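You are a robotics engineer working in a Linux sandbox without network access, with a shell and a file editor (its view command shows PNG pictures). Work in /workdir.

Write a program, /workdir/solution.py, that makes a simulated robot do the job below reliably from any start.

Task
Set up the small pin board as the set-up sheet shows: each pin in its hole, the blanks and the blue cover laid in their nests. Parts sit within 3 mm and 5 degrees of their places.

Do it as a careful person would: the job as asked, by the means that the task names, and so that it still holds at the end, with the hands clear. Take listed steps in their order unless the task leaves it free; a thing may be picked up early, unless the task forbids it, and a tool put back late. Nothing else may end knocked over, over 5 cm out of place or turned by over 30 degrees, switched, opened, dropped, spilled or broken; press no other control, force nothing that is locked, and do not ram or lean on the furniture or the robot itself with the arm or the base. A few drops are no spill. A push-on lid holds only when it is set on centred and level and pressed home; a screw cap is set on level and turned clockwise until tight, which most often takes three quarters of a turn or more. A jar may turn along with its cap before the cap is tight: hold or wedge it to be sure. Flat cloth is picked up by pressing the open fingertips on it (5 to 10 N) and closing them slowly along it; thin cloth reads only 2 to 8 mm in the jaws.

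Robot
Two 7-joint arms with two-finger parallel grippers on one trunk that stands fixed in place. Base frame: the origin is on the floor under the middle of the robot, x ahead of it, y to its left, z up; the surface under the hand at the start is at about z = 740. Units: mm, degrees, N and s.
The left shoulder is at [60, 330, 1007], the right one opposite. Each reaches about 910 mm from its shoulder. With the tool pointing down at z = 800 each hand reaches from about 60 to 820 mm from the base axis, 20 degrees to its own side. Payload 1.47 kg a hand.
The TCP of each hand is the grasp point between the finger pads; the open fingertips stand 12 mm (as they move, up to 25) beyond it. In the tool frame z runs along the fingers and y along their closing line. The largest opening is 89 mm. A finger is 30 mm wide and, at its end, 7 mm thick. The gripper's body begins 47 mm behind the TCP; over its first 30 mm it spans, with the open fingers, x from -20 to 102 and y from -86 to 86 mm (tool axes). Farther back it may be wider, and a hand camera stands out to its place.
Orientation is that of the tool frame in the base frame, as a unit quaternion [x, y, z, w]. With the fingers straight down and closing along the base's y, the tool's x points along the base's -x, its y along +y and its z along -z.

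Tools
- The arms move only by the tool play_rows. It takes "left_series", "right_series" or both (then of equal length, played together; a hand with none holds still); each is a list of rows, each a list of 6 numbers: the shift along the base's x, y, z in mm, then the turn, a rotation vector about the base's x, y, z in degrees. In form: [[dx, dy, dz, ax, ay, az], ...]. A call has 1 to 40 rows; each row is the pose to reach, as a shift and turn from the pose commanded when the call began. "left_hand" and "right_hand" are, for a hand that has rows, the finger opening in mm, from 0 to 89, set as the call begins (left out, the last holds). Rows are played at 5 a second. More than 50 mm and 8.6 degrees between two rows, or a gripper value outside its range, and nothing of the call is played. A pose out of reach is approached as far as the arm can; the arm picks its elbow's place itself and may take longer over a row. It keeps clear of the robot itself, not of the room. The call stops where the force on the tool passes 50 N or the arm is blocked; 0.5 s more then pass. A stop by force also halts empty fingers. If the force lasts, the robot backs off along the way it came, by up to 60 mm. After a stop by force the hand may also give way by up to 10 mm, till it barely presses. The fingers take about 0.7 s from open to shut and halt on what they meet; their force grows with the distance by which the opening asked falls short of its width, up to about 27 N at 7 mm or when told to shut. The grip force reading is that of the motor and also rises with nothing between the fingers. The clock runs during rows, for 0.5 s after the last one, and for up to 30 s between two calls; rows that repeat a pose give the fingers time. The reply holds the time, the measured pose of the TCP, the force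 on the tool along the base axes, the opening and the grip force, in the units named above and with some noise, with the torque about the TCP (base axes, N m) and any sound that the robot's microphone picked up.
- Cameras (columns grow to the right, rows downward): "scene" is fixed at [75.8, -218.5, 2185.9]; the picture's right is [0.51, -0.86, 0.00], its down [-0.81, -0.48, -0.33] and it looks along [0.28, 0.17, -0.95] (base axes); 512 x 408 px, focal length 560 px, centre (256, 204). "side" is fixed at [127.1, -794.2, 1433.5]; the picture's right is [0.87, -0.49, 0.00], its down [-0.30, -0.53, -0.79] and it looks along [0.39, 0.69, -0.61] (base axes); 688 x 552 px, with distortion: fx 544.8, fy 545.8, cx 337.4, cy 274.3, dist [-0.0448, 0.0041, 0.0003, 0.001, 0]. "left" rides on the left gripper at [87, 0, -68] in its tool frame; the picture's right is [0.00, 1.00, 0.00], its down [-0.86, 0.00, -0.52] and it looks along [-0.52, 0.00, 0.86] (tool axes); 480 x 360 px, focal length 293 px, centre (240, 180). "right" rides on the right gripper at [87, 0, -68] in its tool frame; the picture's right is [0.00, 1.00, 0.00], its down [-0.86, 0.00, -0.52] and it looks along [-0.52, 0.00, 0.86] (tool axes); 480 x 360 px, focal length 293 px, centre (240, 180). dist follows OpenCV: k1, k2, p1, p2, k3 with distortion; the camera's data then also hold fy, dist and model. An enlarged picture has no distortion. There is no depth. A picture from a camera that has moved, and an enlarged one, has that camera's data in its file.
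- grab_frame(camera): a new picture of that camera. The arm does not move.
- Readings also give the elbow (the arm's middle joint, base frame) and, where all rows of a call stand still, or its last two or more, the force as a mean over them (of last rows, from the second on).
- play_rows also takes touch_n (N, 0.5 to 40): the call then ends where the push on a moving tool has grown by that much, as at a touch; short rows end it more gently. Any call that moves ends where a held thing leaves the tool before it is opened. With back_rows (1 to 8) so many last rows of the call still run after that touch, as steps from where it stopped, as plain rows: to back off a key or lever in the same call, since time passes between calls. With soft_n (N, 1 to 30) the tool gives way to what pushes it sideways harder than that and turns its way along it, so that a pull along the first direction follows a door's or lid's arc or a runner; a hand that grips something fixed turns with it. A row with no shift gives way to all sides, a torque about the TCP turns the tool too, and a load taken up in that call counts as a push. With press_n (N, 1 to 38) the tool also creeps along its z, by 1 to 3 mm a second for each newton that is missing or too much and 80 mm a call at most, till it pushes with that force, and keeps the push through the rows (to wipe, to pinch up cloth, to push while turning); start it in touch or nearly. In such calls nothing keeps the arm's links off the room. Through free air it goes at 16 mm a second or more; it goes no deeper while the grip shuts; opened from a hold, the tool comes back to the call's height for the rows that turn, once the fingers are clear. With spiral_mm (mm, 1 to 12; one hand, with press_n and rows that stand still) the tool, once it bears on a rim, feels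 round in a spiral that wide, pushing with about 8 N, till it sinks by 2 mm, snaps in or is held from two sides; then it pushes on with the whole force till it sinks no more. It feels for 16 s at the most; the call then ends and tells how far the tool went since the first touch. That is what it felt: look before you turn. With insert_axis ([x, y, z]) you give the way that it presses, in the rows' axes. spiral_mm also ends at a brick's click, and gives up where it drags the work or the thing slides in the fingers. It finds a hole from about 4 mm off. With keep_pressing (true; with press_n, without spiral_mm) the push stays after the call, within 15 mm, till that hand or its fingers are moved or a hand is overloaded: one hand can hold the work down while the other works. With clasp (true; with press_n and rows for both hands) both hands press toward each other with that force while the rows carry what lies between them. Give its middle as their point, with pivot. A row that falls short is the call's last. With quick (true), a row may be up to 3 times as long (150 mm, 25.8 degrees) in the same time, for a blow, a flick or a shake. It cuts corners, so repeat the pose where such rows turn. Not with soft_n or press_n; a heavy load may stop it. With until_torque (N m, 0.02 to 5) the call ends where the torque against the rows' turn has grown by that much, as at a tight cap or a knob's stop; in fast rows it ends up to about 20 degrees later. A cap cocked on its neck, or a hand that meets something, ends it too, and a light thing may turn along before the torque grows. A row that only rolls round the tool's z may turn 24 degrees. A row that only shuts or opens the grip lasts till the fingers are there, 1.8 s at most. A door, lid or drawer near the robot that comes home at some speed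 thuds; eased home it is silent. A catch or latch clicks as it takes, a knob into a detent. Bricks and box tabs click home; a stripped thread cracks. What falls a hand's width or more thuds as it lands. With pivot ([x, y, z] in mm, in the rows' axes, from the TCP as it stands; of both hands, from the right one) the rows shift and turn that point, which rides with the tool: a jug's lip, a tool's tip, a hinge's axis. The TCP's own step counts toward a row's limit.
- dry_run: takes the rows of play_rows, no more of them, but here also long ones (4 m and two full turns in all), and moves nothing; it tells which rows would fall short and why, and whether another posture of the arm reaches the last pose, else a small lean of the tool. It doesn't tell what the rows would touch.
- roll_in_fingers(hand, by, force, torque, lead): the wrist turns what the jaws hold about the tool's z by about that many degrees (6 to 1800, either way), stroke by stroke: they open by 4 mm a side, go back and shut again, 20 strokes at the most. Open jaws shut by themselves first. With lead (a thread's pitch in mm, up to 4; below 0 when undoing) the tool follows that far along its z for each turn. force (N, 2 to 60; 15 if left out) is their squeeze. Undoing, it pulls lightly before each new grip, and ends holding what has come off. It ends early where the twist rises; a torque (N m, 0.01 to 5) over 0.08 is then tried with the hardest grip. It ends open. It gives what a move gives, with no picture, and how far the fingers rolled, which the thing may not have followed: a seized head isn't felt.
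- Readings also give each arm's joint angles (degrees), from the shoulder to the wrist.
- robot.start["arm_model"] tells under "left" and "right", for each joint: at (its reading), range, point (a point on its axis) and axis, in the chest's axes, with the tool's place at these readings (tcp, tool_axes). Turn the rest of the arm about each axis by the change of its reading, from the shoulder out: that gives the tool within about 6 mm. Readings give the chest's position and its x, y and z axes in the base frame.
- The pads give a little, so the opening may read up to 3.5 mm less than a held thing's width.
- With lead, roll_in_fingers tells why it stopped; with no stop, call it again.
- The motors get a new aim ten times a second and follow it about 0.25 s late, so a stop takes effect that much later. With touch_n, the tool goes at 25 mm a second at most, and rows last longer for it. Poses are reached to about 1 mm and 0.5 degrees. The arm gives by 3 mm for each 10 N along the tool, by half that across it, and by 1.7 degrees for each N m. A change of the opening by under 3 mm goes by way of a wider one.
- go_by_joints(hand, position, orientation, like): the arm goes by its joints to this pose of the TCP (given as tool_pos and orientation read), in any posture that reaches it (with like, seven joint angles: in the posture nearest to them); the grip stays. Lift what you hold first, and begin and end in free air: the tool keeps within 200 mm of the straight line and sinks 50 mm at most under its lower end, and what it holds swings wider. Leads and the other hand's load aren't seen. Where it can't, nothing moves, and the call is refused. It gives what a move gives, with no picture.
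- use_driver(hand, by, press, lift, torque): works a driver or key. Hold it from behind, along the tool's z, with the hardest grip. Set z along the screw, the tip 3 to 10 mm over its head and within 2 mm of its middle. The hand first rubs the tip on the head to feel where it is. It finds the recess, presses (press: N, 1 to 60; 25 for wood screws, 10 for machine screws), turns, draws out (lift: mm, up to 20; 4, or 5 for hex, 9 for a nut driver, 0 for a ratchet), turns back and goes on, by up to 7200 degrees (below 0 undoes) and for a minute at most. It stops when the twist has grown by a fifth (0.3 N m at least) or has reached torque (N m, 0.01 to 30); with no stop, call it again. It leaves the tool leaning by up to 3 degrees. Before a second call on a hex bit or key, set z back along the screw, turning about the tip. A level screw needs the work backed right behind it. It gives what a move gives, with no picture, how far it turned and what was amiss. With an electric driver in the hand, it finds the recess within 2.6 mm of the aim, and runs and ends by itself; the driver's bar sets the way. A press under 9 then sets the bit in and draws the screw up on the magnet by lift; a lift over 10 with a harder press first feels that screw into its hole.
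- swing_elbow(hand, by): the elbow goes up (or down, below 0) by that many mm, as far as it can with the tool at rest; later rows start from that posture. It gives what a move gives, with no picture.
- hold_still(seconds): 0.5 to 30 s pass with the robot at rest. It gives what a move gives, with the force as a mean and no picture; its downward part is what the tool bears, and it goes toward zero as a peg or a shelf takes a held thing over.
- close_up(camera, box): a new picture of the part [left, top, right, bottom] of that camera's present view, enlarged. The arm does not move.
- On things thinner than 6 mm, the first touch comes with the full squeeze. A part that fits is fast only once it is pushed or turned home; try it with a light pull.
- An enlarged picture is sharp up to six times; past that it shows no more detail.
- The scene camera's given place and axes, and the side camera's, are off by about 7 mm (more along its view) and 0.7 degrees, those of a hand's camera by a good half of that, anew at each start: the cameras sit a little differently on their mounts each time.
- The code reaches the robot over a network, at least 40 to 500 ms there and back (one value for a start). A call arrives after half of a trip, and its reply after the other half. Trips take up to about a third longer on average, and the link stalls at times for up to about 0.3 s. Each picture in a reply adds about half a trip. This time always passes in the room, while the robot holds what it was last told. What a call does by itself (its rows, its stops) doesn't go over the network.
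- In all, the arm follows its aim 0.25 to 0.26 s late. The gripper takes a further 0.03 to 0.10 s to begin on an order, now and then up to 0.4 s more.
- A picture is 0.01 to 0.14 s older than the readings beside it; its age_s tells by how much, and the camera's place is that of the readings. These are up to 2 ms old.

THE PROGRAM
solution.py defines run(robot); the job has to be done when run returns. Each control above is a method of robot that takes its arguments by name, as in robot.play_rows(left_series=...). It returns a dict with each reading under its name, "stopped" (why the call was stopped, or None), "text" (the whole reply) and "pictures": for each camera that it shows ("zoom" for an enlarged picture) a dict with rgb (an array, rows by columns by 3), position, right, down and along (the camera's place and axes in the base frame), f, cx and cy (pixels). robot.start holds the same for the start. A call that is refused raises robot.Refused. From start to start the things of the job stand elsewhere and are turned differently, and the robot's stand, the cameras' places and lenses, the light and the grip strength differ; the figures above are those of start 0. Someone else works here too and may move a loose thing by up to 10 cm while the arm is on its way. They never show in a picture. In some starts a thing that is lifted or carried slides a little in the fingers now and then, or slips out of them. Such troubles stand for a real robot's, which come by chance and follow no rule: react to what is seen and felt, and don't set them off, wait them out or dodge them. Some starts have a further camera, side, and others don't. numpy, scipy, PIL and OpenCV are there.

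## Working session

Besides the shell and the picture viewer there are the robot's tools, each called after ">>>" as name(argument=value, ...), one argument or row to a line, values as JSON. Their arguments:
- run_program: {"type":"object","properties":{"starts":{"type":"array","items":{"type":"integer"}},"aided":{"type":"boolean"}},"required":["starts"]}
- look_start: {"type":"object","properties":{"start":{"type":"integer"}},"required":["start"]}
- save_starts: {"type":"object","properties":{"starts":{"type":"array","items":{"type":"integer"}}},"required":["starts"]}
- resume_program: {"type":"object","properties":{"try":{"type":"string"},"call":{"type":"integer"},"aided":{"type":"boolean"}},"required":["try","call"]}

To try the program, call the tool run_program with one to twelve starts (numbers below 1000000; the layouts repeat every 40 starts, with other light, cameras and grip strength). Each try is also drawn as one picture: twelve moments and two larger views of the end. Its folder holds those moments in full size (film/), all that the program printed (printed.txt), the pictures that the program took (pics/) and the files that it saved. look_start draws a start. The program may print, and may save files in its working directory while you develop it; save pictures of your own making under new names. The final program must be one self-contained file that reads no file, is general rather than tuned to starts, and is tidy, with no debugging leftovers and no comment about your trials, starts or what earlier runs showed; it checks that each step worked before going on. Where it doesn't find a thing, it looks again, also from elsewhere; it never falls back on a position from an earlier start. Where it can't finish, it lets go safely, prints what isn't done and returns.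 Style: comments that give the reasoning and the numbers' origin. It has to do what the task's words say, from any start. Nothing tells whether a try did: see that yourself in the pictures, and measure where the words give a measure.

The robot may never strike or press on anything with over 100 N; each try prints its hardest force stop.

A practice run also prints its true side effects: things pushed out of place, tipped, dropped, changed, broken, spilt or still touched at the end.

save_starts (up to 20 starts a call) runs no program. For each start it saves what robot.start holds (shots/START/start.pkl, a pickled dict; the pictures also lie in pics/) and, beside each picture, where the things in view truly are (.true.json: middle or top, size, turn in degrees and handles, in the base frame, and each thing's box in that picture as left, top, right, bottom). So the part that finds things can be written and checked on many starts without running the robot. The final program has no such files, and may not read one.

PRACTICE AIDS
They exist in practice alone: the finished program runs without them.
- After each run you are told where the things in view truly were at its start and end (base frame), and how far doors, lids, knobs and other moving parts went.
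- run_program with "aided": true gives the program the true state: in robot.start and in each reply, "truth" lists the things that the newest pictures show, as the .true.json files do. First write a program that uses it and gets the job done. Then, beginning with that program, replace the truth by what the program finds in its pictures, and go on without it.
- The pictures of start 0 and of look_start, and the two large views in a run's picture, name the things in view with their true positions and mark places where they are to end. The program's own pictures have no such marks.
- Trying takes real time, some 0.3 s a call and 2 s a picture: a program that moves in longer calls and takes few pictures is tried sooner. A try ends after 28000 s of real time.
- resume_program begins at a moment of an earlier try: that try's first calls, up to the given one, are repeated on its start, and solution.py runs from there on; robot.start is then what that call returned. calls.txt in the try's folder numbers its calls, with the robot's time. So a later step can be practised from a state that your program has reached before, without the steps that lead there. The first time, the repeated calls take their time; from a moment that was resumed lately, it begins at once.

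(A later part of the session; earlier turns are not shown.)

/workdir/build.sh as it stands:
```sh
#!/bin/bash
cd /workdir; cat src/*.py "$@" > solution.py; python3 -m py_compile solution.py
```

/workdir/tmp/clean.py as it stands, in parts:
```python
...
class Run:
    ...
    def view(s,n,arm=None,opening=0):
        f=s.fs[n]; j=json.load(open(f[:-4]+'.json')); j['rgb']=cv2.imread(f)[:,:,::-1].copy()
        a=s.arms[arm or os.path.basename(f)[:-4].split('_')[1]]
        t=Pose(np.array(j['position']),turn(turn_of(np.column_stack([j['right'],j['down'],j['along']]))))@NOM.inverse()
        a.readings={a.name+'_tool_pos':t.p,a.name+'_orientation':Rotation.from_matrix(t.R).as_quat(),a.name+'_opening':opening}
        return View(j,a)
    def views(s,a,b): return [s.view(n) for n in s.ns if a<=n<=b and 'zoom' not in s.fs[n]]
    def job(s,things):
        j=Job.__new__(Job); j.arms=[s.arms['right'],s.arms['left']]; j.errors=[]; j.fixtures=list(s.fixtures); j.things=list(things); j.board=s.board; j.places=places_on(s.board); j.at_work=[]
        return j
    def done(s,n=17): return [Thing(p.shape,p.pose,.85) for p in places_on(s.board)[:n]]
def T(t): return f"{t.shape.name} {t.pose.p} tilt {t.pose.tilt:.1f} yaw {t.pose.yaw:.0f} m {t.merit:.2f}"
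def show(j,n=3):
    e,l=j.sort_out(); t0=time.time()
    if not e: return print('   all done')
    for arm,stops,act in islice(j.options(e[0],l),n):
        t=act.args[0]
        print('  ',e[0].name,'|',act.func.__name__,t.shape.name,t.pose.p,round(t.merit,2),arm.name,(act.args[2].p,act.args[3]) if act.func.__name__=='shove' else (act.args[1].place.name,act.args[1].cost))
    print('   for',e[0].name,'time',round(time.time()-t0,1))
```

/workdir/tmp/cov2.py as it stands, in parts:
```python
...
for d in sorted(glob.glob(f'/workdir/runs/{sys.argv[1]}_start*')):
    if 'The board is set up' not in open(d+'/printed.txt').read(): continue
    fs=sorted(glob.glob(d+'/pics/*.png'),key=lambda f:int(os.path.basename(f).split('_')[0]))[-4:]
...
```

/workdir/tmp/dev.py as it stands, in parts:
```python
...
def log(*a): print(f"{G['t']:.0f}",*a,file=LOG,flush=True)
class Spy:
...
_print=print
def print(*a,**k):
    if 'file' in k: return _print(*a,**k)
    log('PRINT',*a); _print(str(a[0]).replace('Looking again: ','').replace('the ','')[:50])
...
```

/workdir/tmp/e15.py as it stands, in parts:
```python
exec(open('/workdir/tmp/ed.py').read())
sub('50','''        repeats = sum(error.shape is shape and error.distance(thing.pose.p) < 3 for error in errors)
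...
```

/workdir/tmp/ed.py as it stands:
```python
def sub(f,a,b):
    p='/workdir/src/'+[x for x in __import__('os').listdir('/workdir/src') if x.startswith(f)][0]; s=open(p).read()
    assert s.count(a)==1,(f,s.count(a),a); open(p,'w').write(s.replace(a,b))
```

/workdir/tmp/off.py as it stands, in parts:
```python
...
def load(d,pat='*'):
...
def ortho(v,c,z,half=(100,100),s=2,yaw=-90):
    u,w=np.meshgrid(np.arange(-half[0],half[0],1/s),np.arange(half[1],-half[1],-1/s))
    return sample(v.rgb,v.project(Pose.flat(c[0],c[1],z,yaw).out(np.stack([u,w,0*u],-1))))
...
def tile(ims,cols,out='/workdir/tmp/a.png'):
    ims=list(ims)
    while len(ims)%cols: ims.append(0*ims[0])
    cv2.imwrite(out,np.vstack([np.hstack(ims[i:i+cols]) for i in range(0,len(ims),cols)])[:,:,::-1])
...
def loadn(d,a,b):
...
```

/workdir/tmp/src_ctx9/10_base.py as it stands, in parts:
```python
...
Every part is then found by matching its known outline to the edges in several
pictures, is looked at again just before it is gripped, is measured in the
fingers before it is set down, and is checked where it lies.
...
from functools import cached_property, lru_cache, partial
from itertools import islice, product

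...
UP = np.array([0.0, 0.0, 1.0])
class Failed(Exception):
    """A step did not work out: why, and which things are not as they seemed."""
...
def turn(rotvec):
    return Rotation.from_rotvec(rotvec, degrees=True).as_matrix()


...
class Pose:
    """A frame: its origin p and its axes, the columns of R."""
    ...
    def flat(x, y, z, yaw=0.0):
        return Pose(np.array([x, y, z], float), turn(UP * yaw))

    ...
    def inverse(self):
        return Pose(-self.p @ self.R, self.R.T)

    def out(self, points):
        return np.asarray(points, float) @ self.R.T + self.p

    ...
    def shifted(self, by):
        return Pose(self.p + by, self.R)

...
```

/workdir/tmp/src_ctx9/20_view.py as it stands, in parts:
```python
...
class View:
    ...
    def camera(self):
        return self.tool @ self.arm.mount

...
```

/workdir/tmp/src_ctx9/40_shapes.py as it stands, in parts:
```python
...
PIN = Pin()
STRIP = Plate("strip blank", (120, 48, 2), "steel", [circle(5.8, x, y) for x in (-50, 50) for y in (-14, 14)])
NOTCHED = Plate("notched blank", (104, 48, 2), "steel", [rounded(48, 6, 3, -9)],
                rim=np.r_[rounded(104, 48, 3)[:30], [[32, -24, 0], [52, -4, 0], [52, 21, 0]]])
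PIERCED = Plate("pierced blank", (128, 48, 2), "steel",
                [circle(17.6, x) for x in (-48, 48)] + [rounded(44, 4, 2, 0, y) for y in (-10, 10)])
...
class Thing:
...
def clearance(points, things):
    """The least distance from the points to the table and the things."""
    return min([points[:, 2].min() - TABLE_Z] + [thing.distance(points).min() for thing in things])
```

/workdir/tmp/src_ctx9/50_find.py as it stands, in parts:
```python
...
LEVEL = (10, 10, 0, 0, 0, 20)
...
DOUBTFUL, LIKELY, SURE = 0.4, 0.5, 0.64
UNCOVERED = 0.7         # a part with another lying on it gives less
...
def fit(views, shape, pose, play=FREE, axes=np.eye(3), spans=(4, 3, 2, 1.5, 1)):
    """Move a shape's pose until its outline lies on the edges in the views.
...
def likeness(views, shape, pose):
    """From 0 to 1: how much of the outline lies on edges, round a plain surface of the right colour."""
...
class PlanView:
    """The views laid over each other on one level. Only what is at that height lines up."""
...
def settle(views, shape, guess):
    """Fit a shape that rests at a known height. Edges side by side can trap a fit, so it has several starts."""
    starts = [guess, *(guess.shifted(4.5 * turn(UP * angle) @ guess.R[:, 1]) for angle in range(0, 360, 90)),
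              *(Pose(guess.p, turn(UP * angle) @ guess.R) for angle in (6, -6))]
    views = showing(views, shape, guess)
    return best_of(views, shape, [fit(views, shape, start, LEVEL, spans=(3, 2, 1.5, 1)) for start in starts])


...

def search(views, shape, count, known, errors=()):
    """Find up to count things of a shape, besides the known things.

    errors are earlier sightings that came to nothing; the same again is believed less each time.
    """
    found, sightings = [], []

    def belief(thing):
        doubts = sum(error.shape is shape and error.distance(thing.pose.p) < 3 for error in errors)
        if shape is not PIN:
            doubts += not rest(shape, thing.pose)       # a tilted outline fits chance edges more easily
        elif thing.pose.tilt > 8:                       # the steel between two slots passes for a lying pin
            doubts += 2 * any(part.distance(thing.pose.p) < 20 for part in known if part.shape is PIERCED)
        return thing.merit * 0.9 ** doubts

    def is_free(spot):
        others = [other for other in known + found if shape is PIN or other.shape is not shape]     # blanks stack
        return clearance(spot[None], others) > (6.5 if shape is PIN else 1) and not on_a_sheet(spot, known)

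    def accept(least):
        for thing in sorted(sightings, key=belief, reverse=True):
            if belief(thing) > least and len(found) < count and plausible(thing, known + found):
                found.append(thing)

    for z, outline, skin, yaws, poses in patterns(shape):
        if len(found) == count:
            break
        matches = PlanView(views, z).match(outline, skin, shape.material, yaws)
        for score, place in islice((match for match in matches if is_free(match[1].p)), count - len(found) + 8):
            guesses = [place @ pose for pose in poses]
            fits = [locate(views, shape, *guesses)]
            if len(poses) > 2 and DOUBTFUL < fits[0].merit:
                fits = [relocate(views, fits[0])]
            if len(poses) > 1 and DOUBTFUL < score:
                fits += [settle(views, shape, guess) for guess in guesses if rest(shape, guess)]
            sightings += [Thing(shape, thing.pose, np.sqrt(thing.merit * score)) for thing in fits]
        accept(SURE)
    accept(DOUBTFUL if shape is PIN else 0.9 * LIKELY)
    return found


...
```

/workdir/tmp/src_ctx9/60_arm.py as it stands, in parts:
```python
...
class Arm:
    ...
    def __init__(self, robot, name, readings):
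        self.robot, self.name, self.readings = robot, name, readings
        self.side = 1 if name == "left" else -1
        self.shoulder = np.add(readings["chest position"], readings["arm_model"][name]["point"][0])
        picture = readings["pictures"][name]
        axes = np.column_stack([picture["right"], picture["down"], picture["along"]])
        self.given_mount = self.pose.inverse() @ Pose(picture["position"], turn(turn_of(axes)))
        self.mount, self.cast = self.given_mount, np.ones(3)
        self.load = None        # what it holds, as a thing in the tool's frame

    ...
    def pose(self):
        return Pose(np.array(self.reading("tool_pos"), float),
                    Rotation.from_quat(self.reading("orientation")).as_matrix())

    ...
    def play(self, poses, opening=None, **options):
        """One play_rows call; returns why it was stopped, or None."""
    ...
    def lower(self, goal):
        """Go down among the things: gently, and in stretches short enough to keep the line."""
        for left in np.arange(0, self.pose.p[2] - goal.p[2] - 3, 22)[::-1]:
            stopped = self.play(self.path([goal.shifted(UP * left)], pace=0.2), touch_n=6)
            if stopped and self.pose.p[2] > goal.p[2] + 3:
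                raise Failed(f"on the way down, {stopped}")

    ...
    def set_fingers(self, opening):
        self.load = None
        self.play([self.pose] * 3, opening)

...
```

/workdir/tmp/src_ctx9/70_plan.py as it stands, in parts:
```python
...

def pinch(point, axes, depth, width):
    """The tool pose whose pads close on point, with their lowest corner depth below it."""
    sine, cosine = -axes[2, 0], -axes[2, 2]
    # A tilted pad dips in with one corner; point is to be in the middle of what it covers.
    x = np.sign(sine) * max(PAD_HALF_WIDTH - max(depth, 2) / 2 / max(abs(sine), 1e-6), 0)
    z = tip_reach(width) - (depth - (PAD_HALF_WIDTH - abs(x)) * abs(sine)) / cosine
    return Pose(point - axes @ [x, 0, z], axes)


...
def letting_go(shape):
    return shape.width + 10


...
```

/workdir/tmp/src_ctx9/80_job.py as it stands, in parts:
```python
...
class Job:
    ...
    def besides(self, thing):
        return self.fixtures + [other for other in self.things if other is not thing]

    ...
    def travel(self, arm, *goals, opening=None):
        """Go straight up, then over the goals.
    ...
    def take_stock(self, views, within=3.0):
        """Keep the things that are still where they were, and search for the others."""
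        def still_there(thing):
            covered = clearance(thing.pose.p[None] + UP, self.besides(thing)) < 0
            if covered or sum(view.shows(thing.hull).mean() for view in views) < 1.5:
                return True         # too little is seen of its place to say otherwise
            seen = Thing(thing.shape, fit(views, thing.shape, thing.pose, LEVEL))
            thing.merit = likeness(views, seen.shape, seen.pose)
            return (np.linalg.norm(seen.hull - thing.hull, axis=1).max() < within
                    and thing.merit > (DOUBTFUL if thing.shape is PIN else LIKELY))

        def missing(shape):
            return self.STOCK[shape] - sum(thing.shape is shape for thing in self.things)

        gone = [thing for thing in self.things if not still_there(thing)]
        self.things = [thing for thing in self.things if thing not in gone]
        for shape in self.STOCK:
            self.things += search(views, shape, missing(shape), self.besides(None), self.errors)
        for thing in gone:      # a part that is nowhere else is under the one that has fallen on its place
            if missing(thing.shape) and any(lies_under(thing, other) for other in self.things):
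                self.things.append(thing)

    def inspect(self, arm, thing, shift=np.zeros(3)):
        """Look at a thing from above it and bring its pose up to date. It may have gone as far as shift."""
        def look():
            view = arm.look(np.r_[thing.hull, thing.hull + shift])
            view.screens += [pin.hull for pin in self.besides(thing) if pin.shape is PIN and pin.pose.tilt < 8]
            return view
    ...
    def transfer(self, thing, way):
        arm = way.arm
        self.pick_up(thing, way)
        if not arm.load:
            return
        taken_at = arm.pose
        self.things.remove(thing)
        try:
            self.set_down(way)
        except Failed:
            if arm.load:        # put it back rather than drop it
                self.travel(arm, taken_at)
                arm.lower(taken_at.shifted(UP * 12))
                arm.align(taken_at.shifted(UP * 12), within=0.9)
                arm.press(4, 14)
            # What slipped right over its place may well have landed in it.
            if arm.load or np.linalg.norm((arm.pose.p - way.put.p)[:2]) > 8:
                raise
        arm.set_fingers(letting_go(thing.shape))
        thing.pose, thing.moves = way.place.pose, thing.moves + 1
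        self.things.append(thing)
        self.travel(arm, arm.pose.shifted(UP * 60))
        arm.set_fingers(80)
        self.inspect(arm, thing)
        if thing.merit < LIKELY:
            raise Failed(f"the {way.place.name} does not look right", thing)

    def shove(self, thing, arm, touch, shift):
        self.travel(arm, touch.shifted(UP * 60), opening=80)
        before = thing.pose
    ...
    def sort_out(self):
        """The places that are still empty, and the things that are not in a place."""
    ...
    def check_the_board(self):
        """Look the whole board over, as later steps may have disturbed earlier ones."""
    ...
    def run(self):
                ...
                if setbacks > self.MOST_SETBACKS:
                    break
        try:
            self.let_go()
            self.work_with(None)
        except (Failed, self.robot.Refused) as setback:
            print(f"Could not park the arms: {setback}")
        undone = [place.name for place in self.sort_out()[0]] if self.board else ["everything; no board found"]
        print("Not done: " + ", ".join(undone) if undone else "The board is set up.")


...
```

```bash
cd /workdir && python3 - <<'E'
exec(open('/workdir/tmp/ed.py').read())
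sub('80','''            covered = clearance(thing.pose.p[None] + UP, self.besides(thing)) < 0
            if covered or sum(view.shows(thing.hull).mean() for view in views) < 1.5:
                return True         # too little is seen of its place to say otherwise
            seen = Thing(thing.shape, fit(views, thing.shape, thing.pose, LEVEL))
            thing.merit = likeness(views, seen.shape, seen.pose)
            return (np.linalg.norm(seen.hull - thing.hull, axis=1).max() < within
                    and thing.merit > (DOUBTFUL if thing.shape is PIN else LIKELY))
''','''            if sum(view.shows(thing.hull).mean() for view in views) < 1.5:
                return True         # too little is seen of its place to say otherwise
            seen = Thing(thing.shape, fit(views, thing.shape, thing.pose, LEVEL))
            thing.merit = likeness(views, seen.shape, seen.pose)
            moved = np.linalg.norm(seen.hull - thing.hull, axis=1).max() > within
            if moved and thing in uppers and thing.merit > UNCOVERED:
                thing.pose = seen.pose
            covered = clearance(thing.pose.p[None] + UP, self.besides(thing)) < 0
            shows = thing.merit > (DOUBTFUL if thing.shape is PIN else LIKELY) and not moved
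            return shows or covered or thing in uppers
''')
sub('80','''        gone = [thing for thing in self.things if not still_there(thing)]
''','''        uppers = [thing for thing in self.things if any(stacked_on(thing, other) for other in self.things)]
        gone = [thing for thing in self.things if not still_there(thing)]
''')
sub('80','''                self.things.append(thing)

    def inspect''','''                self.things.append(thing)
        for thing in uppers:    # a stack looks like a single blank, so its upper one is there if it is nowhere else
            for seen in search(views, thing.shape, 1, self.besides(thing), self.errors):
                if seen.merit > min(thing.merit, SURE):
                    thing.pose, thing.merit = seen.pose, seen.merit

    def inspect''')
sub('80','''        arm.set_fingers(letting_go(thing.shape))
''','''        # Fingers that have lost a part may have shut on top of it, and would drag it along if opened wide.
        arm.set_fingers(letting_go(thing.shape) if arm.load else arm.opening + 4)
''')
sub('80','''            raise Failed(f"the {way.place.name} does not look right", thing)
''','''            raise Failed(f"the {way.place.name} does not look right", thing)
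        if thing.shape is not PIN and thing.merit < SURE:
            self.check_the_board()
''')
sub('70','''def pinch(point''','''def stacked_on(thing, other):
    """Whether a blank lies squarely on another of its kind."""
    return thing.shape is other.shape and np.linalg.norm((thing.pose.p - other.pose.p - 2 * UP) * [1, 1, 4]) < 4


def pinch(point''')
E
cat > tmp/c3.py <<'E'
exec(open('/workdir/tmp/clean.py').read())
r=Run('287'); j=r.job(r.done(15)); V=r.views(520,554); t0=time.time(); j.take_stock(V); print(time.time()-t0)
for t in j.things[11:]: print('  ',T(t))
show(j,5)
r=Run('/workdir/runs/037_start276'); j=r.job(r.done(17)); V=r.views(778,784); t0=time.time(); j.take_stock(V,within=1.8); print(time.time()-t0)
for t in j.things[11:]: print('  ',T(t))
show(j,5)
E
python3 tmp/c3.py; grep -h -A60 "MOVE.*-> second" runs/03[01]_start*/log.txt | awk '/MOVE/{k=0; s=($0~/second/)} /inspect/{k++; if(k==2&&s) print $0}' | grep -o " m 0\.[0-9]*" | sort | uniq -c | tr '\n' ' '
```

```text
69.313551902771
   strip blank [489.75  41.48 762.  ] tilt 0.0 yaw -90 m 0.55
   strip blank [489.75  41.48 764.  ] tilt 0.0 yaw -90 m 0.57
   notched blank [ 489.95 -142.52  762.  ] tilt 0.0 yaw -90 m 0.78
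   notched blank [ 489.95 -142.52  764.  ] tilt 0.0 yaw -90 m 0.77
   pierced blank [463.21  16.58 764.98] tilt 5.0 yaw 79 m 0.78
   blue cover [439.68 288.93 758.  ] tilt 0.0 yaw 85 m 0.86
   pierced blank | transfer pierced blank [463.21  16.58 764.98] 0.78 right ('pierced blank', np.float64(8.760874309433312))
   pierced blank | transfer pierced blank [463.21  16.58 764.98] 0.78 left ('pierced blank', np.float64(8.879378642573215))
   pierced blank | transfer pierced blank [463.21  16.58 764.98] 0.78 left ('pierced blank', np.float64(9.846981194779413))
   pierced blank | transfer pierced blank [463.21  16.58 764.98] 0.78 left ('pierced blank', np.float64(11.096922644614972))
   pierced blank | transfer pierced blank [463.21  16.58 764.98] 0.78 right ('pierced blank', np.float64(11.368649507790598))
   for pierced blank time 1.1
33.3291757106781
   strip blank [ 639.09 -108.76  762.  ] tilt 0.0 yaw -90 m 0.58
   strip blank [ 609.36 -113.05  762.  ] tilt 0.0 yaw 85 m 0.73
   notched blank [ 639.38 -292.76  762.  ] tilt 0.0 yaw -90 m 0.80
   notched blank [ 639.38 -292.76  764.  ] tilt 0.0 yaw -90 m 0.81
   pierced blank [ 511.36 -280.96  762.  ] tilt 0.0 yaw -90 m 0.72
   blue cover [ 511.08 -103.96  778.  ] tilt 0.0 yaw -90 m 0.75
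   second strip blank | shove strip blank [ 609.36 -113.05  762.  ] 0.73 right (array([ 609.36, -113.05,  786.8 ]), array([31.13,  5.17,  0.  ]))
   second strip blank | shove strip blank [ 609.36 -113.05  762.  ] 0.73 left (array([ 609.36, -113.05,  786.8 ]), array([31.13,  5.17,  0.  ]))
   second strip blank | shove strip blank [ 609.36 -113.05  762.  ] 0.73 right (array([ 609.36, -113.05,  786.8 ]), array([31.13,  5.17,  0.  ]))
   second strip blank | shove strip blank [ 609.36 -113.05  762.  ] 0.73 left (array([ 609.36, -113.05,  786.8 ]), array([31.13,  5.17,  0.  ]))
   second strip blank | transfer strip blank [ 609.36 -113.05  762.  ] 0.73 right ('second strip blank', np.float64(14.167726267956404))
   for second strip blank time 1.1
      1  m 0.75       1  m 0.77       1  m 0.79       1  m 0.81       2  m 0.83       1  m 0.84       5  m 0.85       1  m 0.86       1  m 0.87       3  m 0.88       3  m 0.89       8  m 0.90       2  m 0.91       4  m 0.92       2  m 0.93       1  m 0.94       2  m 0.95       4  m 0.96       3  m 0.97 
```

```bash
cd /workdir && python3 - <<'E'
exec(open('/workdir/tmp/ed.py').read())
sub('70','''def stacked_on(thing, other):
    """Whether a blank lies squarely on another of its kind."""
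    return thing.shape is other.shape and np.linalg.norm((thing.pose.p - other.pose.p - 2 * UP) * [1, 1, 4]) < 4


''','')
sub('80','''        uppers = [thing for thing in self.things if any(stacked_on(thing, other) for other in self.things)]
''','''        uppers = [upper for lower, upper in combinations(self.things, 2)
                  if upper.shape is lower.shape and np.linalg.norm(upper.pose.p - lower.pose.p) < 5]
''')
sub('10','import islice, product','import combinations, islice, product')
sub('80','''            for seen in search(views, thing.shape, 1, self.besides(thing), self.errors):
                if seen.merit > min(thing.merit, SURE):
                    thing.pose, thing.merit = seen.pose, seen.merit
''','''            for seen in search(views, thing.shape, 1, self.besides(thing), self.errors, min(thing.merit, SURE)):
                thing.pose, thing.merit = seen.pose, seen.merit
''')
sub('80','''        if thing.shape is not PIN and thing.merit < SURE:
''','''        if thing.shape in (STRIP, NOTCHED) and thing.merit < UNCOVERED:     # it may be the lower blank that shows
''')
sub('50','''def search(views, shape, count, known, errors=()):
    """Find up to count things of a shape, besides the known things.

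    errors are earlier sightings that came to nothing; the same again is believed less each time.
    """
    found, sightings = [], []
''','''def search(views, shape, count, known, errors=(), least=0.0):
    """Find up to count things of a shape, besides the known things, with a merit of over least.

    errors are earlier sightings that came to nothing; the same again is believed less each time.
    """
    found, sightings, least = [], [], max(least, DOUBTFUL if shape is PIN else 0.9 * LIKELY)
''')
sub('50','''    def accept(least):
        for thing in sorted(sightings, key=belief, reverse=True):
            if belief(thing) > least and''','''    def accept(bar):
        for thing in sorted(sightings, key=belief, reverse=True):
            if belief(thing) > bar and''')
sub('50','''        matches = PlanView(views, z).match(outline, skin, shape.material, yaws)
        for score, place in islice((match for match in matches if is_free(match[1].p)), count - len(found) + 8):
''','''        matches = ((score, place) for score, place in PlanView(views, z).match(outline, skin, shape.material, yaws)
                   if np.sqrt(score) > least and is_free(place.p))
        for score, place in islice(matches, count - len(found) + 8):
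''')
sub('50','''    accept(DOUBTFUL if shape is PIN else 0.9 * LIKELY)
''','''    accept(least)
''')
E
cat > tmp/c4.py <<'E'
# final look-over of clean runs, replayed: any false alarm?
exec(open('/workdir/tmp/clean.py').read())
for d in sorted(sum((glob.glob(f'/workdir/runs/{k}_start*') for k in sys.argv[1:]),[])):
    if 'The board is set up' not in open(d+'/printed.txt').read(): continue
    try:
        r=Run(d); j=r.job(r.done(17)); V=[r.view(n) for n in r.ns[-4:]]; t0=time.time(); j.take_stock(V,within=1.8); t=time.time()-t0
        best=[max([x.merit for x in search(V,u.shape,1,j.besides(u),(),.55)]+[0]) for u in j.things if u.pose.p[2]==764]
        print(d[-3:],round(t),[p.name for p in j.sort_out()[0]],np.round([x.merit for x in j.things if x.shape is not PIN],2),'ghosts',np.round(best,2),flush=True)
    except Exception as e: print(d[-3:],'ERR',repr(e),flush=True)
E
(OMP_NUM_THREADS=1 nohup python3 tmp/c4.py 035 036 037 > tmp/c4.out 2>&1 &)
cat > tmp/res.py <<'E'

# practice only: resume in mid-job (right hand just lost the second strip), then let parts fall on the stacks
import glob
def _say(robot,tag):
    log(tag,[(t['name'][:5],t['centre'],t['tilt']) for t in robot.grab_frame(camera='scene')['truth'] if 'pin' not in t['name']])
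DROPS={'notched blank':(-75,30,20),'pierced blank':(-67,37,-11),'blue cover':(-60,25,5)}
_sd=Job.set_down
def _dropping(self,way):
    if way.place.name in DROPS:
        x,y,yaw=DROPS.pop(way.place.name); arm=way.arm
        goal=Pose(self.board.out([x,y,68+arm.load.shape.height]),turn(UP*yaw)@way.goal.R)@arm.load.pose.inverse()
        self.travel(arm,goal); load,arm.load=arm.load,None; log('INDUCED')
        arm.play([arm.pose]*3,load.shape.width+3.5); arm.load=load
        try: arm.play([arm.pose]*3,0)
        finally: _say(self.robot,'TRUE')
    return _sd(self,way)
Job.set_down=_dropping
def run(robot):
    spy=Spy(robot); st=dict(robot.start)
    st['arm_model']=pickle.load(open('/workdir/shots/36/start.pkl','rb'))['arm_model'] if 'arm_model' not in st else st['arm_model']
    st['pictures']={n:robot.grab_frame(camera=n)['pictures'][n] for n in ('left','right')}; spy.start=st
    j=Job(spy); arm=j.arms[0]
    _say(spy,'TRUE before'); arm.set_fingers(arm.opening+4); j.travel(arm,arm.pose.shifted(UP*200)); _say(spy,'TRUE after')
    _k=Job.get_to_know_the_bench
    def know(self,v):
        _k(self,v); self.things=[t for t in self.things if t.shape is not STRIP]+[Thing(STRIP,p.pose,.9) for p in self.places[11:13]]
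        self.check_the_board()
    Job.get_to_know_the_bench=know
    try: j.run()
    except Exception as e: log(traceback.format_exc()); _print('CRASH',repr(e)[:80])
    _say(spy,'TRUE end')
E
./build.sh tmp/dev.py tmp/res.py
```

```text
(no output)
```

>>> resume_program(
  try="037_start276",
  call=538,
  aided=true,
)

```text
start 276: the program ran to its end; ended at 2508 s after 637 calls; force stops 0; side effects: none; picture: runs/039_start276/film.png
truly, at the start (base frame, mm): nest pin middle [658.0, 28.0, 771.0], turned -14.0 degrees; nest pin middle [417.0, -1.0, 748.0], turned 73.0 degrees; nest pin middle [398.0, -98.0, 771.0], turned 10.0 degrees; nest pin middle [576.0, 238.0, 771.0], turned -149.0 degrees; nest pin middle [438.0, 315.0, 771.0], turned -162.0 degrees; nest pin middle [501.0, 331.0, 771.0], turned -96.0 degrees; nest pin middle [521.0, 242.0, 771.0], turned -66.0 degrees; nest pin middle [482.0, 246.0, 748.0], turned -2.0 degrees; nest pin middle [479.0, -40.0, 778.0], turned -130.0 degrees; nest pin middle [370.0, 181.0, 771.0], turned 14.0 degrees; nest pin middle [585.0, 32.0, 771.0], turned -152.0 degrees; strip blank middle [471.0, -550.0, 761.0], turned -71.0 degrees; strip blank middle [622.0, -499.0, 761.0], turned -71.0 degrees; notched blank middle [547.0, -525.0, 761.0], turned -71.0 degrees; notched blank middle [698.0, -473.0, 761.0], turned -71.0 degrees; pierced blank middle [697.0, 165.0, 761.0], turned -92.0 degrees
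truly, at the end (base frame, mm): nest pin middle [511.0, -328.0, 778.0], turned -21.0 degrees; nest pin middle [639.0, -40.0, 778.0], turned 86.0 degrees; nest pin middle [639.0, -232.0, 778.0], turned 10.0 degrees; nest pin middle [511.0, -40.0, 778.0], turned -163.0 degrees; nest pin middle [543.0, -72.0, 778.0], turned 168.0 degrees; nest pin middle [671.0, -136.0, 778.0], turned -177.0 degrees; nest pin middle [543.0, -136.0, 778.0], turned -57.0 degrees; nest pin middle [671.0, -72.0, 778.0], turned -33.0 degrees; nest pin middle [671.0, -264.0, 778.0], turned -136.0 degrees; nest pin middle [671.0, -328.0, 778.0], turned 14.0 degrees; nest pin middle [511.0, -232.0, 778.0], turned -124.0 degrees; strip blank middle [623.0, -112.0, 763.0], turned 93.0 degrees; strip blank middle [639.0, -109.0, 761.0], turned 90.0 degrees; notched blank middle [639.0, -293.0, 763.0], turned -90.0 degrees; notched blank middle [638.0, -293.0, 761.0], turned -90.0 degrees; pierced blank middle [612.0, -135.0, 765.0], turned -100.0 degrees
notched blank slipped out of fingers
no way found to place second notched blank
no way found to place second notched blank
no way found to place second notched blank
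pierced blank slipped out of fingers
pierced blank slipped out of fingers
no way found to place pierced blank
no way found to place pierced blank
no way found to place pierced blank
no way found to place pierced blank
no way found to place pierced blank
Not done: pierced blank, blue cover
```

```bash
cd /workdir && cp tmp/solution_037.py solution.py; cat tmp/c4.out | cut -c1-110; grep -v "^[0-9]*    \. " runs/039_start276/log.txt | grep -v "+ pin\|FAIL in" | cut -c1-230
```

```text
224 41 [] [0.92 0.94 0.86 0.86 0.69 0.72] ghosts [0 0]
225 53 [] [0.92 0.95 0.84 0.86 0.7  0.75] ghosts [0 0]
226 42 [] [0.88 0.9  0.86 0.86 0.71 0.76] ghosts [0 0]
227 42 [] [0.93 0.94 0.86 0.86 0.72 0.73] ghosts [0 0]
228 59 ['pierced blank'] [0.92 0.95 0.86 0.86 0.74] ghosts [0 0]
229 36 [] [0.88 0.9  0.78 0.77 0.73 0.7 ] ghosts [0 0]
230 40 [] [0.92 0.93 0.84 0.83 0.71 0.72] ghosts [0 0]
231 48 [] [0.9  0.92 0.79 0.78 0.72 0.69] ghosts [0 0]
232 41 [] [0.94 0.95 0.85 0.86 0.72 0.73] ghosts [0 0]
233 41 [] [0.95 0.95 0.87 0.87 0.7  0.74] ghosts [0 0]
234 60 [] [0.93 0.95 0.85 0.86 0.72 0.72] ghosts [0 0]
235 57 [] [0.9  0.94 0.85 0.86 0.7  0.76] ghosts [0 0]
0 TRUE before [('strip', [639.0, -110.0, 769.0], 0), ('strip', [639.0, -109.0, 761.0], 0), ('notch', [547.0, -525.0, 761.0], 0), ('notch', [698.0, -473.0, 761.0], 0), ('pierc', [697.0, 165.0, 761.0], 0)]
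1158 TRUE after [('strip', [639.0, -110.0, 763.0], 0), ('strip', [639.0, -109.0, 761.0], 0), ('notch', [547.0, -525.0, 761.0], 0), ('notch', [698.0, -473.0, 761.0], 0), ('pierc', [697.0, 165.0, 761.0], 0)]
1271 STOCK v 2 23 16 4 real 188
1271   + pierced blank [696.5 165.7 762. ] tilt 0 yaw 88 m 0.88 err [-0.5  0.7  1. ] tilt 0/0
1271   + strip blank [ 638.5 -109.4  762. ] tilt 0 yaw 90 m 0.84 err [-0.5 -0.4  1. ] tilt 0/0
1271   + strip blank [ 700.4 -480.4  762. ] tilt 0 yaw 109 m 0.49 err [  61.4 -370.4   -1. ] tilt 0/0
1271   + notched blank [ 546.7 -524.2  762. ] tilt 0 yaw -72 m 0.85 err [-0.3  0.8  1. ] tilt 0/0
1271   + blue cover [595.2 127.3 758. ] tilt 0 yaw 81 m 0.84 
1324 STOCK v 24 27 16 7 real 259
1324 MOVE notched blank [ 546.7 -524.2  762. ] tilt 0 yaw -72 m 0.85 -> notched blank right cost 1.9 op 66 tilts 0 0 camz 0.0
1358  inspect v 28 notched blank [ 546.6 -524.7  762. ] tilt 0 yaw -72 m 0.96 moved [-0.1 -0.5  0. ] err [-0.4  0.3  1. ] tilt 0/0
1380 INDUCED
1383 TRUE [('strip', [639.0, -110.0, 763.0], 0), ('strip', [639.0, -109.0, 761.0], 0), ('notch', [603.0, -128.0, 764.0], 4), ('notch', [698.0, -473.0, 761.0], 0), ('pierc', [697.0, 165.0, 761.0], 0)]
1383 PRINT Looking again: the notched blank slipped out of the fingers
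1444 STOCK v 29 44 17 7 real 396
1444   + notched blank [ 698.  -473.1  762. ] tilt 0 yaw -72 m 0.93 err [-0.  -0.1  1. ] tilt 0/0
1444   + notched blank [ 603.2 -127.6  762. ] tilt 0 yaw -68 m 0.74 err [ 0.2  0.4 -2. ] tilt 0/4
1476 MOVE notched blank [ 698.  -473.1  762. ] tilt 0 yaw -72 m 0.93 -> notched blank right cost 1.8 op 66 tilts 0 0 camz 0.0
1480  inspect v 45 notched blank [ 698.7 -473.5  762. ] tilt 0 yaw -71 m 0.97 moved [ 0.7 -0.4  0. ] err [ 0.7 -0.5  1. ] tilt 0/0
1498  held v 46 m 0.84 slid [ 4.5 -0.   3.1] [-0.1  0.1  0.1] err [-0.2  0.3  0.9] tilt 0/1
1505  held v 47 m 0.88 slid [ 0.1  0.  -0.2] [-0.2  0.  -0.1] err [ 0.6 -0.3  0.6] tilt 0/0
1515  inspect v 48 notched blank [ 637.8 -292.8  762. ] tilt 0 yaw -91 m 0.92 moved [-1.3 -0.8  0. ] err [-0.2  0.2  1. ] tilt 0/0
1515 PRINT Looking again: no way found to place the second notched blank
1576 STOCK v 49 64 17 7 real 562
1576   + notched blank [ 602.6 -127.5  762. ] tilt 0 yaw -68 m 0.70 err [-0.4  0.5 -2. ] tilt 0/4
1576 PRINT Looking again: no way found to place the second notched blank
1664 STOCK v 65 80 17 7 real 682
1664   + notched blank [ 603.4 -127.9  762. ] tilt 0 yaw -68 m 0.75 err [ 0.4  0.1 -2. ] tilt 0/4
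1664 PRINT Looking again: no way found to place the second notched blank
1753 STOCK v 81 96 17 7 real 760
1753   + notched blank [ 602.9 -127.7  765.7] tilt 3 yaw -68 m 0.75 err [-0.1  0.3  1.7] tilt 3/4
1784 SHOVE notched blank [ 602.9 -127.7  765.7] tilt 3 yaw -68 m 0.75 right [5.6 2.2 0. ]
1791  inspect v 98 notched blank [ 603.3 -127.8  765.1] tilt 3 yaw -68 m 0.89 moved [ 0.3 -0.1 -0.5] err [0.3 0.2 1.1] tilt 3/4
1820  inspect v 100 notched blank [ 608.4 -125.1  765. ] tilt 4 yaw -68 m 0.90 moved [ 5.2  2.7 -0.1] err [-0.6 -0.1  1. ] tilt 4/5
1820 SHOVE notched blank [ 608.4 -125.1  765. ] tilt 4 yaw -68 m 0.90 right [-2.2  5.6  0. ]
1830  inspect v 102 notched blank [ 608.4 -124.5  765.4] tilt 5 yaw -68 m 0.90 moved [-0.   0.6  0.4] err [-0.6  0.5  1.4] tilt 5/5
1848  inspect v 104 notched blank [ 607.3 -120.4  765.4] tilt 4 yaw -68 m 0.88 moved [-1.1  4.2  0. ] err [-0.7  0.6  1.4] tilt 4/5
1848 MOVE notched blank [ 607.3 -120.4  765.4] tilt 4 yaw -68 m 0.88 -> second notched blank right cost 14.2 op 59.0 tilts 17 15 camz -0.3
1854  inspect v 106 notched blank [ 607.4 -120.6  765.5] tilt 4 yaw -68 m 0.90 moved [ 0.2 -0.2  0.1] err [-0.6  0.4  1.5] tilt 4/5
1875  held v 107 m 0.81 slid [-2.9 -0.  -2.4] [-0.3  0.2  0.2] err [-0.   0.4  0.7] tilt 1/1
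1881  held v 108 m 0.66 slid [-0.   0.   0.1] [-0.3 -0.   0.1] err [-0.1  0.   0.9] tilt 1/1
1894  inspect v 109 notched blank [ 638.7 -292.7  764. ] tilt 0 yaw -90 m 0.85 moved [-0.3 -0.7  0. ] err [-0.3  0.3  1. ] tilt 0/0
1903 MOVE pierced blank [696.5 165.7 762. ] tilt 0 yaw 88 m 0.82 -> pierced blank left cost 3.9 op 66 tilts 15 15 camz 0.3
1909  inspect v 110 pierced blank [697.4 164.7 762. ] tilt 0 yaw 88 m 0.91 moved [ 0.9 -1.   0. ] err [ 0.4 -0.3  1. ] tilt 0/0
1930 INDUCED
1934 TRUE [('strip', [632.0, -115.0, 763.0], 0), ('strip', [639.0, -109.0, 761.0], 0), ('notch', [639.0, -293.0, 763.0], 0), ('notch', [638.0, -293.0, 761.0], 0), ('pierc', [613.0, -136.0, 765.0], 0)]
1934 PRINT Looking again: the pierced blank slipped out of the fingers
1995 STOCK v 111 126 17 7 real 981
1995   + pierced blank [ 612.6 -136.   765.2] tilt 0 yaw 80 m 0.51 err [-0.4 -0.   0.2] tilt 0/0
2030 MOVE pierced blank [ 612.6 -136.   765.2] tilt 0 yaw 80 m 0.51 -> pierced blank right cost 9.3 op 66 tilts 15 15 camz 0.3
2037  inspect v 128 pierced blank [ 612.7 -136.1  765.6] tilt 1 yaw 80 m 0.71 moved [ 0.1 -0.   0.4] err [-0.3 -0.1  0.6] tilt 1/0
2057 PRINT Looking again: the pierced blank slipped out of the fingers
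2117 STOCK v 129 144 16 7 real 1125
2117 PRINT Looking again: no way found to place the pierced blank
2206 STOCK v 145 160 16 7 real 1254
2206 PRINT Looking again: no way found to place the pierced blank
2292 STOCK v 161 176 16 7 real 1381
2292 PRINT Looking again: no way found to place the pierced blank
2381 STOCK v 177 192 16 7 real 1506
2381 PRINT Looking again: no way found to place the pierced blank
2470 STOCK v 193 208 16 7 real 1637
2470 PRINT Looking again: no way found to place the pierced blank
2507 PRINT Not done: pierced blank, blue cover
2507 TRUE end [('strip', [623.0, -112.0, 763.0], 0), ('strip', [639.0, -109.0, 761.0], 0), ('notch', [639.0, -293.0, 763.0], 0), ('notch', [638.0, -293.0, 761.0], 0), ('pierc', [612.0, -135.0, 765.0], 0)]
```

```bash
cd /workdir && pkill -f tmp/c4.py; cat tmp/c4.out | tail -n +13 | cut -c1-100; cat > tmp/c5.py <<'E'
exec(open('/workdir/tmp/clean.py').read())
d='runs/039_start276'; c=np.array([615,-125,765.]); ims=[]
for a,b in ((111,126),(129,144),(145,160)):
    V=loadn(d,a,b); p=Pose.flat(612.3,-135.5,766,80)
    W=sorted([v for v in V if v.shows(p.out(PIERCED.hull)).mean()>.8],key=lambda v:np.linalg.norm((v.camera.p-c)[:2]))[:3]
    t=settle(V,PIERCED,p); print(T(t),[round(likeness([v],PIERCED,t.pose),2) for v in W])
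    print([(round(s,2),q.p[:2]) for s,q in islice(PlanView(V,762).match(PIERCED.outline,PIERCED.skin,0,range(0,180,4)),5)])
    ims+=[ortho(v,c,765,half=(100,70),s=2) for v in (W*3)[:3]]
for n in (127,128): ims.append(cv2.resize(loadn(d,n,n)[0].rgb,(400,280)))
tile(ims,3)
E
python3 tmp/c5.py; awk '$1>=2037 && $1<=2058' runs/039_start276/log.txt | cut -c1-170 | sed 's/J \[.*el [0-9]*//'
```

```text
pierced blank [ 612.46 -136.61  766.  ] tilt 0.0 yaw 80 m 0.54 [np.float64(0.58), np.float64(0.58), np.float64(0.51)]
[(0.5, array([ 613., -136.])), (0.39, array([574., -88.])), (0.38, array([821.5, 168.5])), (0.38, array([ 622. , -365.5])), (0.38, array([ 589. , -365.5]))]
pierced blank [ 612.08 -135.63  766.  ] tilt 0.0 yaw 80 m 0.49 [np.float64(0.56), np.float64(0.46), np.float64(0.45)]
[(0.42, array([ 611.5, -136. ])), (0.39, array([574., -88.])), (0.37, array([ 638.5, -281.5])), (0.35, array([ 622. , -365.5])), (0.35, array([ 527.5, -365.5]))]
pierced blank [ 611.66 -135.6   766.  ] tilt 0.0 yaw 80 m 0.47 [np.float64(0.46), np.float64(0.51), np.float64(0.44)]
[(0.42, array([ 611.5, -136. ])), (0.38, array([574., -88.])), (0.37, array([ 640. , -281.5])), (0.35, array([ 527.5, -364. ])), (0.35, array([ 640. , -305.5]))]
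2037    . r 3 {'right_hand': 0.0} [ 542.8 -119.6  850.2] op 0.1 F [-1.2  0.3  0.2]  
2037  inspect v 128 pierced blank [ 612.7 -136.1  765.6] tilt 1 yaw 80 m 0.71 moved [ 0.1 -0.   0.4] err [-0.3 -0.1  0.6] tilt 1/0
2041    . r 3 {'right_hand': 66.0} [ 613.9 -132.9  851.1] op 66.5 F [ 0.2  0.4 -0.6]  
2043    . r 2 {} [ 614.  -130.7  846.6] op 66.5 F [-0.3 -0.1 -0.8]  
2044    . r 2 {'touch_n': 6} [ 615.1 -130.9  837.5] op 66.5 F [-0.6 -0.5  0.6]  
2046    . r 3 {'touch_n': 6} [ 611.5 -130.6  813.6] op 66.5 F [-0.3  0.5  0.3]  
2047    . r 3 {'touch_n': 6} [ 613.6 -131.5  794.3] op 66.5 F [ 0.5 -0.3 -0.4]  
2049    . r 5 {'press_n': 8} [ 615.8 -131.6  784.3] op 66.9 F [-0.1 -0.7  6.2]  
2051    . r 4 {'press_n': 8} [ 616.1 -131.5  783.5] op 67.6 F [-0.2  0.6  8.6]  
2053    . r 4 {'press_n': 8} [ 615.6 -131.3  783.8] op 67.1 F [ 0.6 -0.9  7.9]  
2054    . r 3 {'right_hand': 0.0} [ 617.9 -130.2  788.2] op 47.9 F [-0.6 -0.2 14. ]  
2057    . r 6 {} [ 613.  -130.6  848.6] op 0.0 F [-0.2 -0.4  0.2]  stopped in row 6 (right hand): the held thing left the to
2057 FAIL in transfer the pierced blank slipped out of the fingers
2057 FAIL in advance the pierced blank slipped out of the fingers
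2057 PRINT Looking again: the pierced blank slipped out of the fingers
2058    . r 3 {'right_hand': 10.0} [ 612.9 -130.6  848.4] op 10.0 F [0.6 0.4 0.6]  
```

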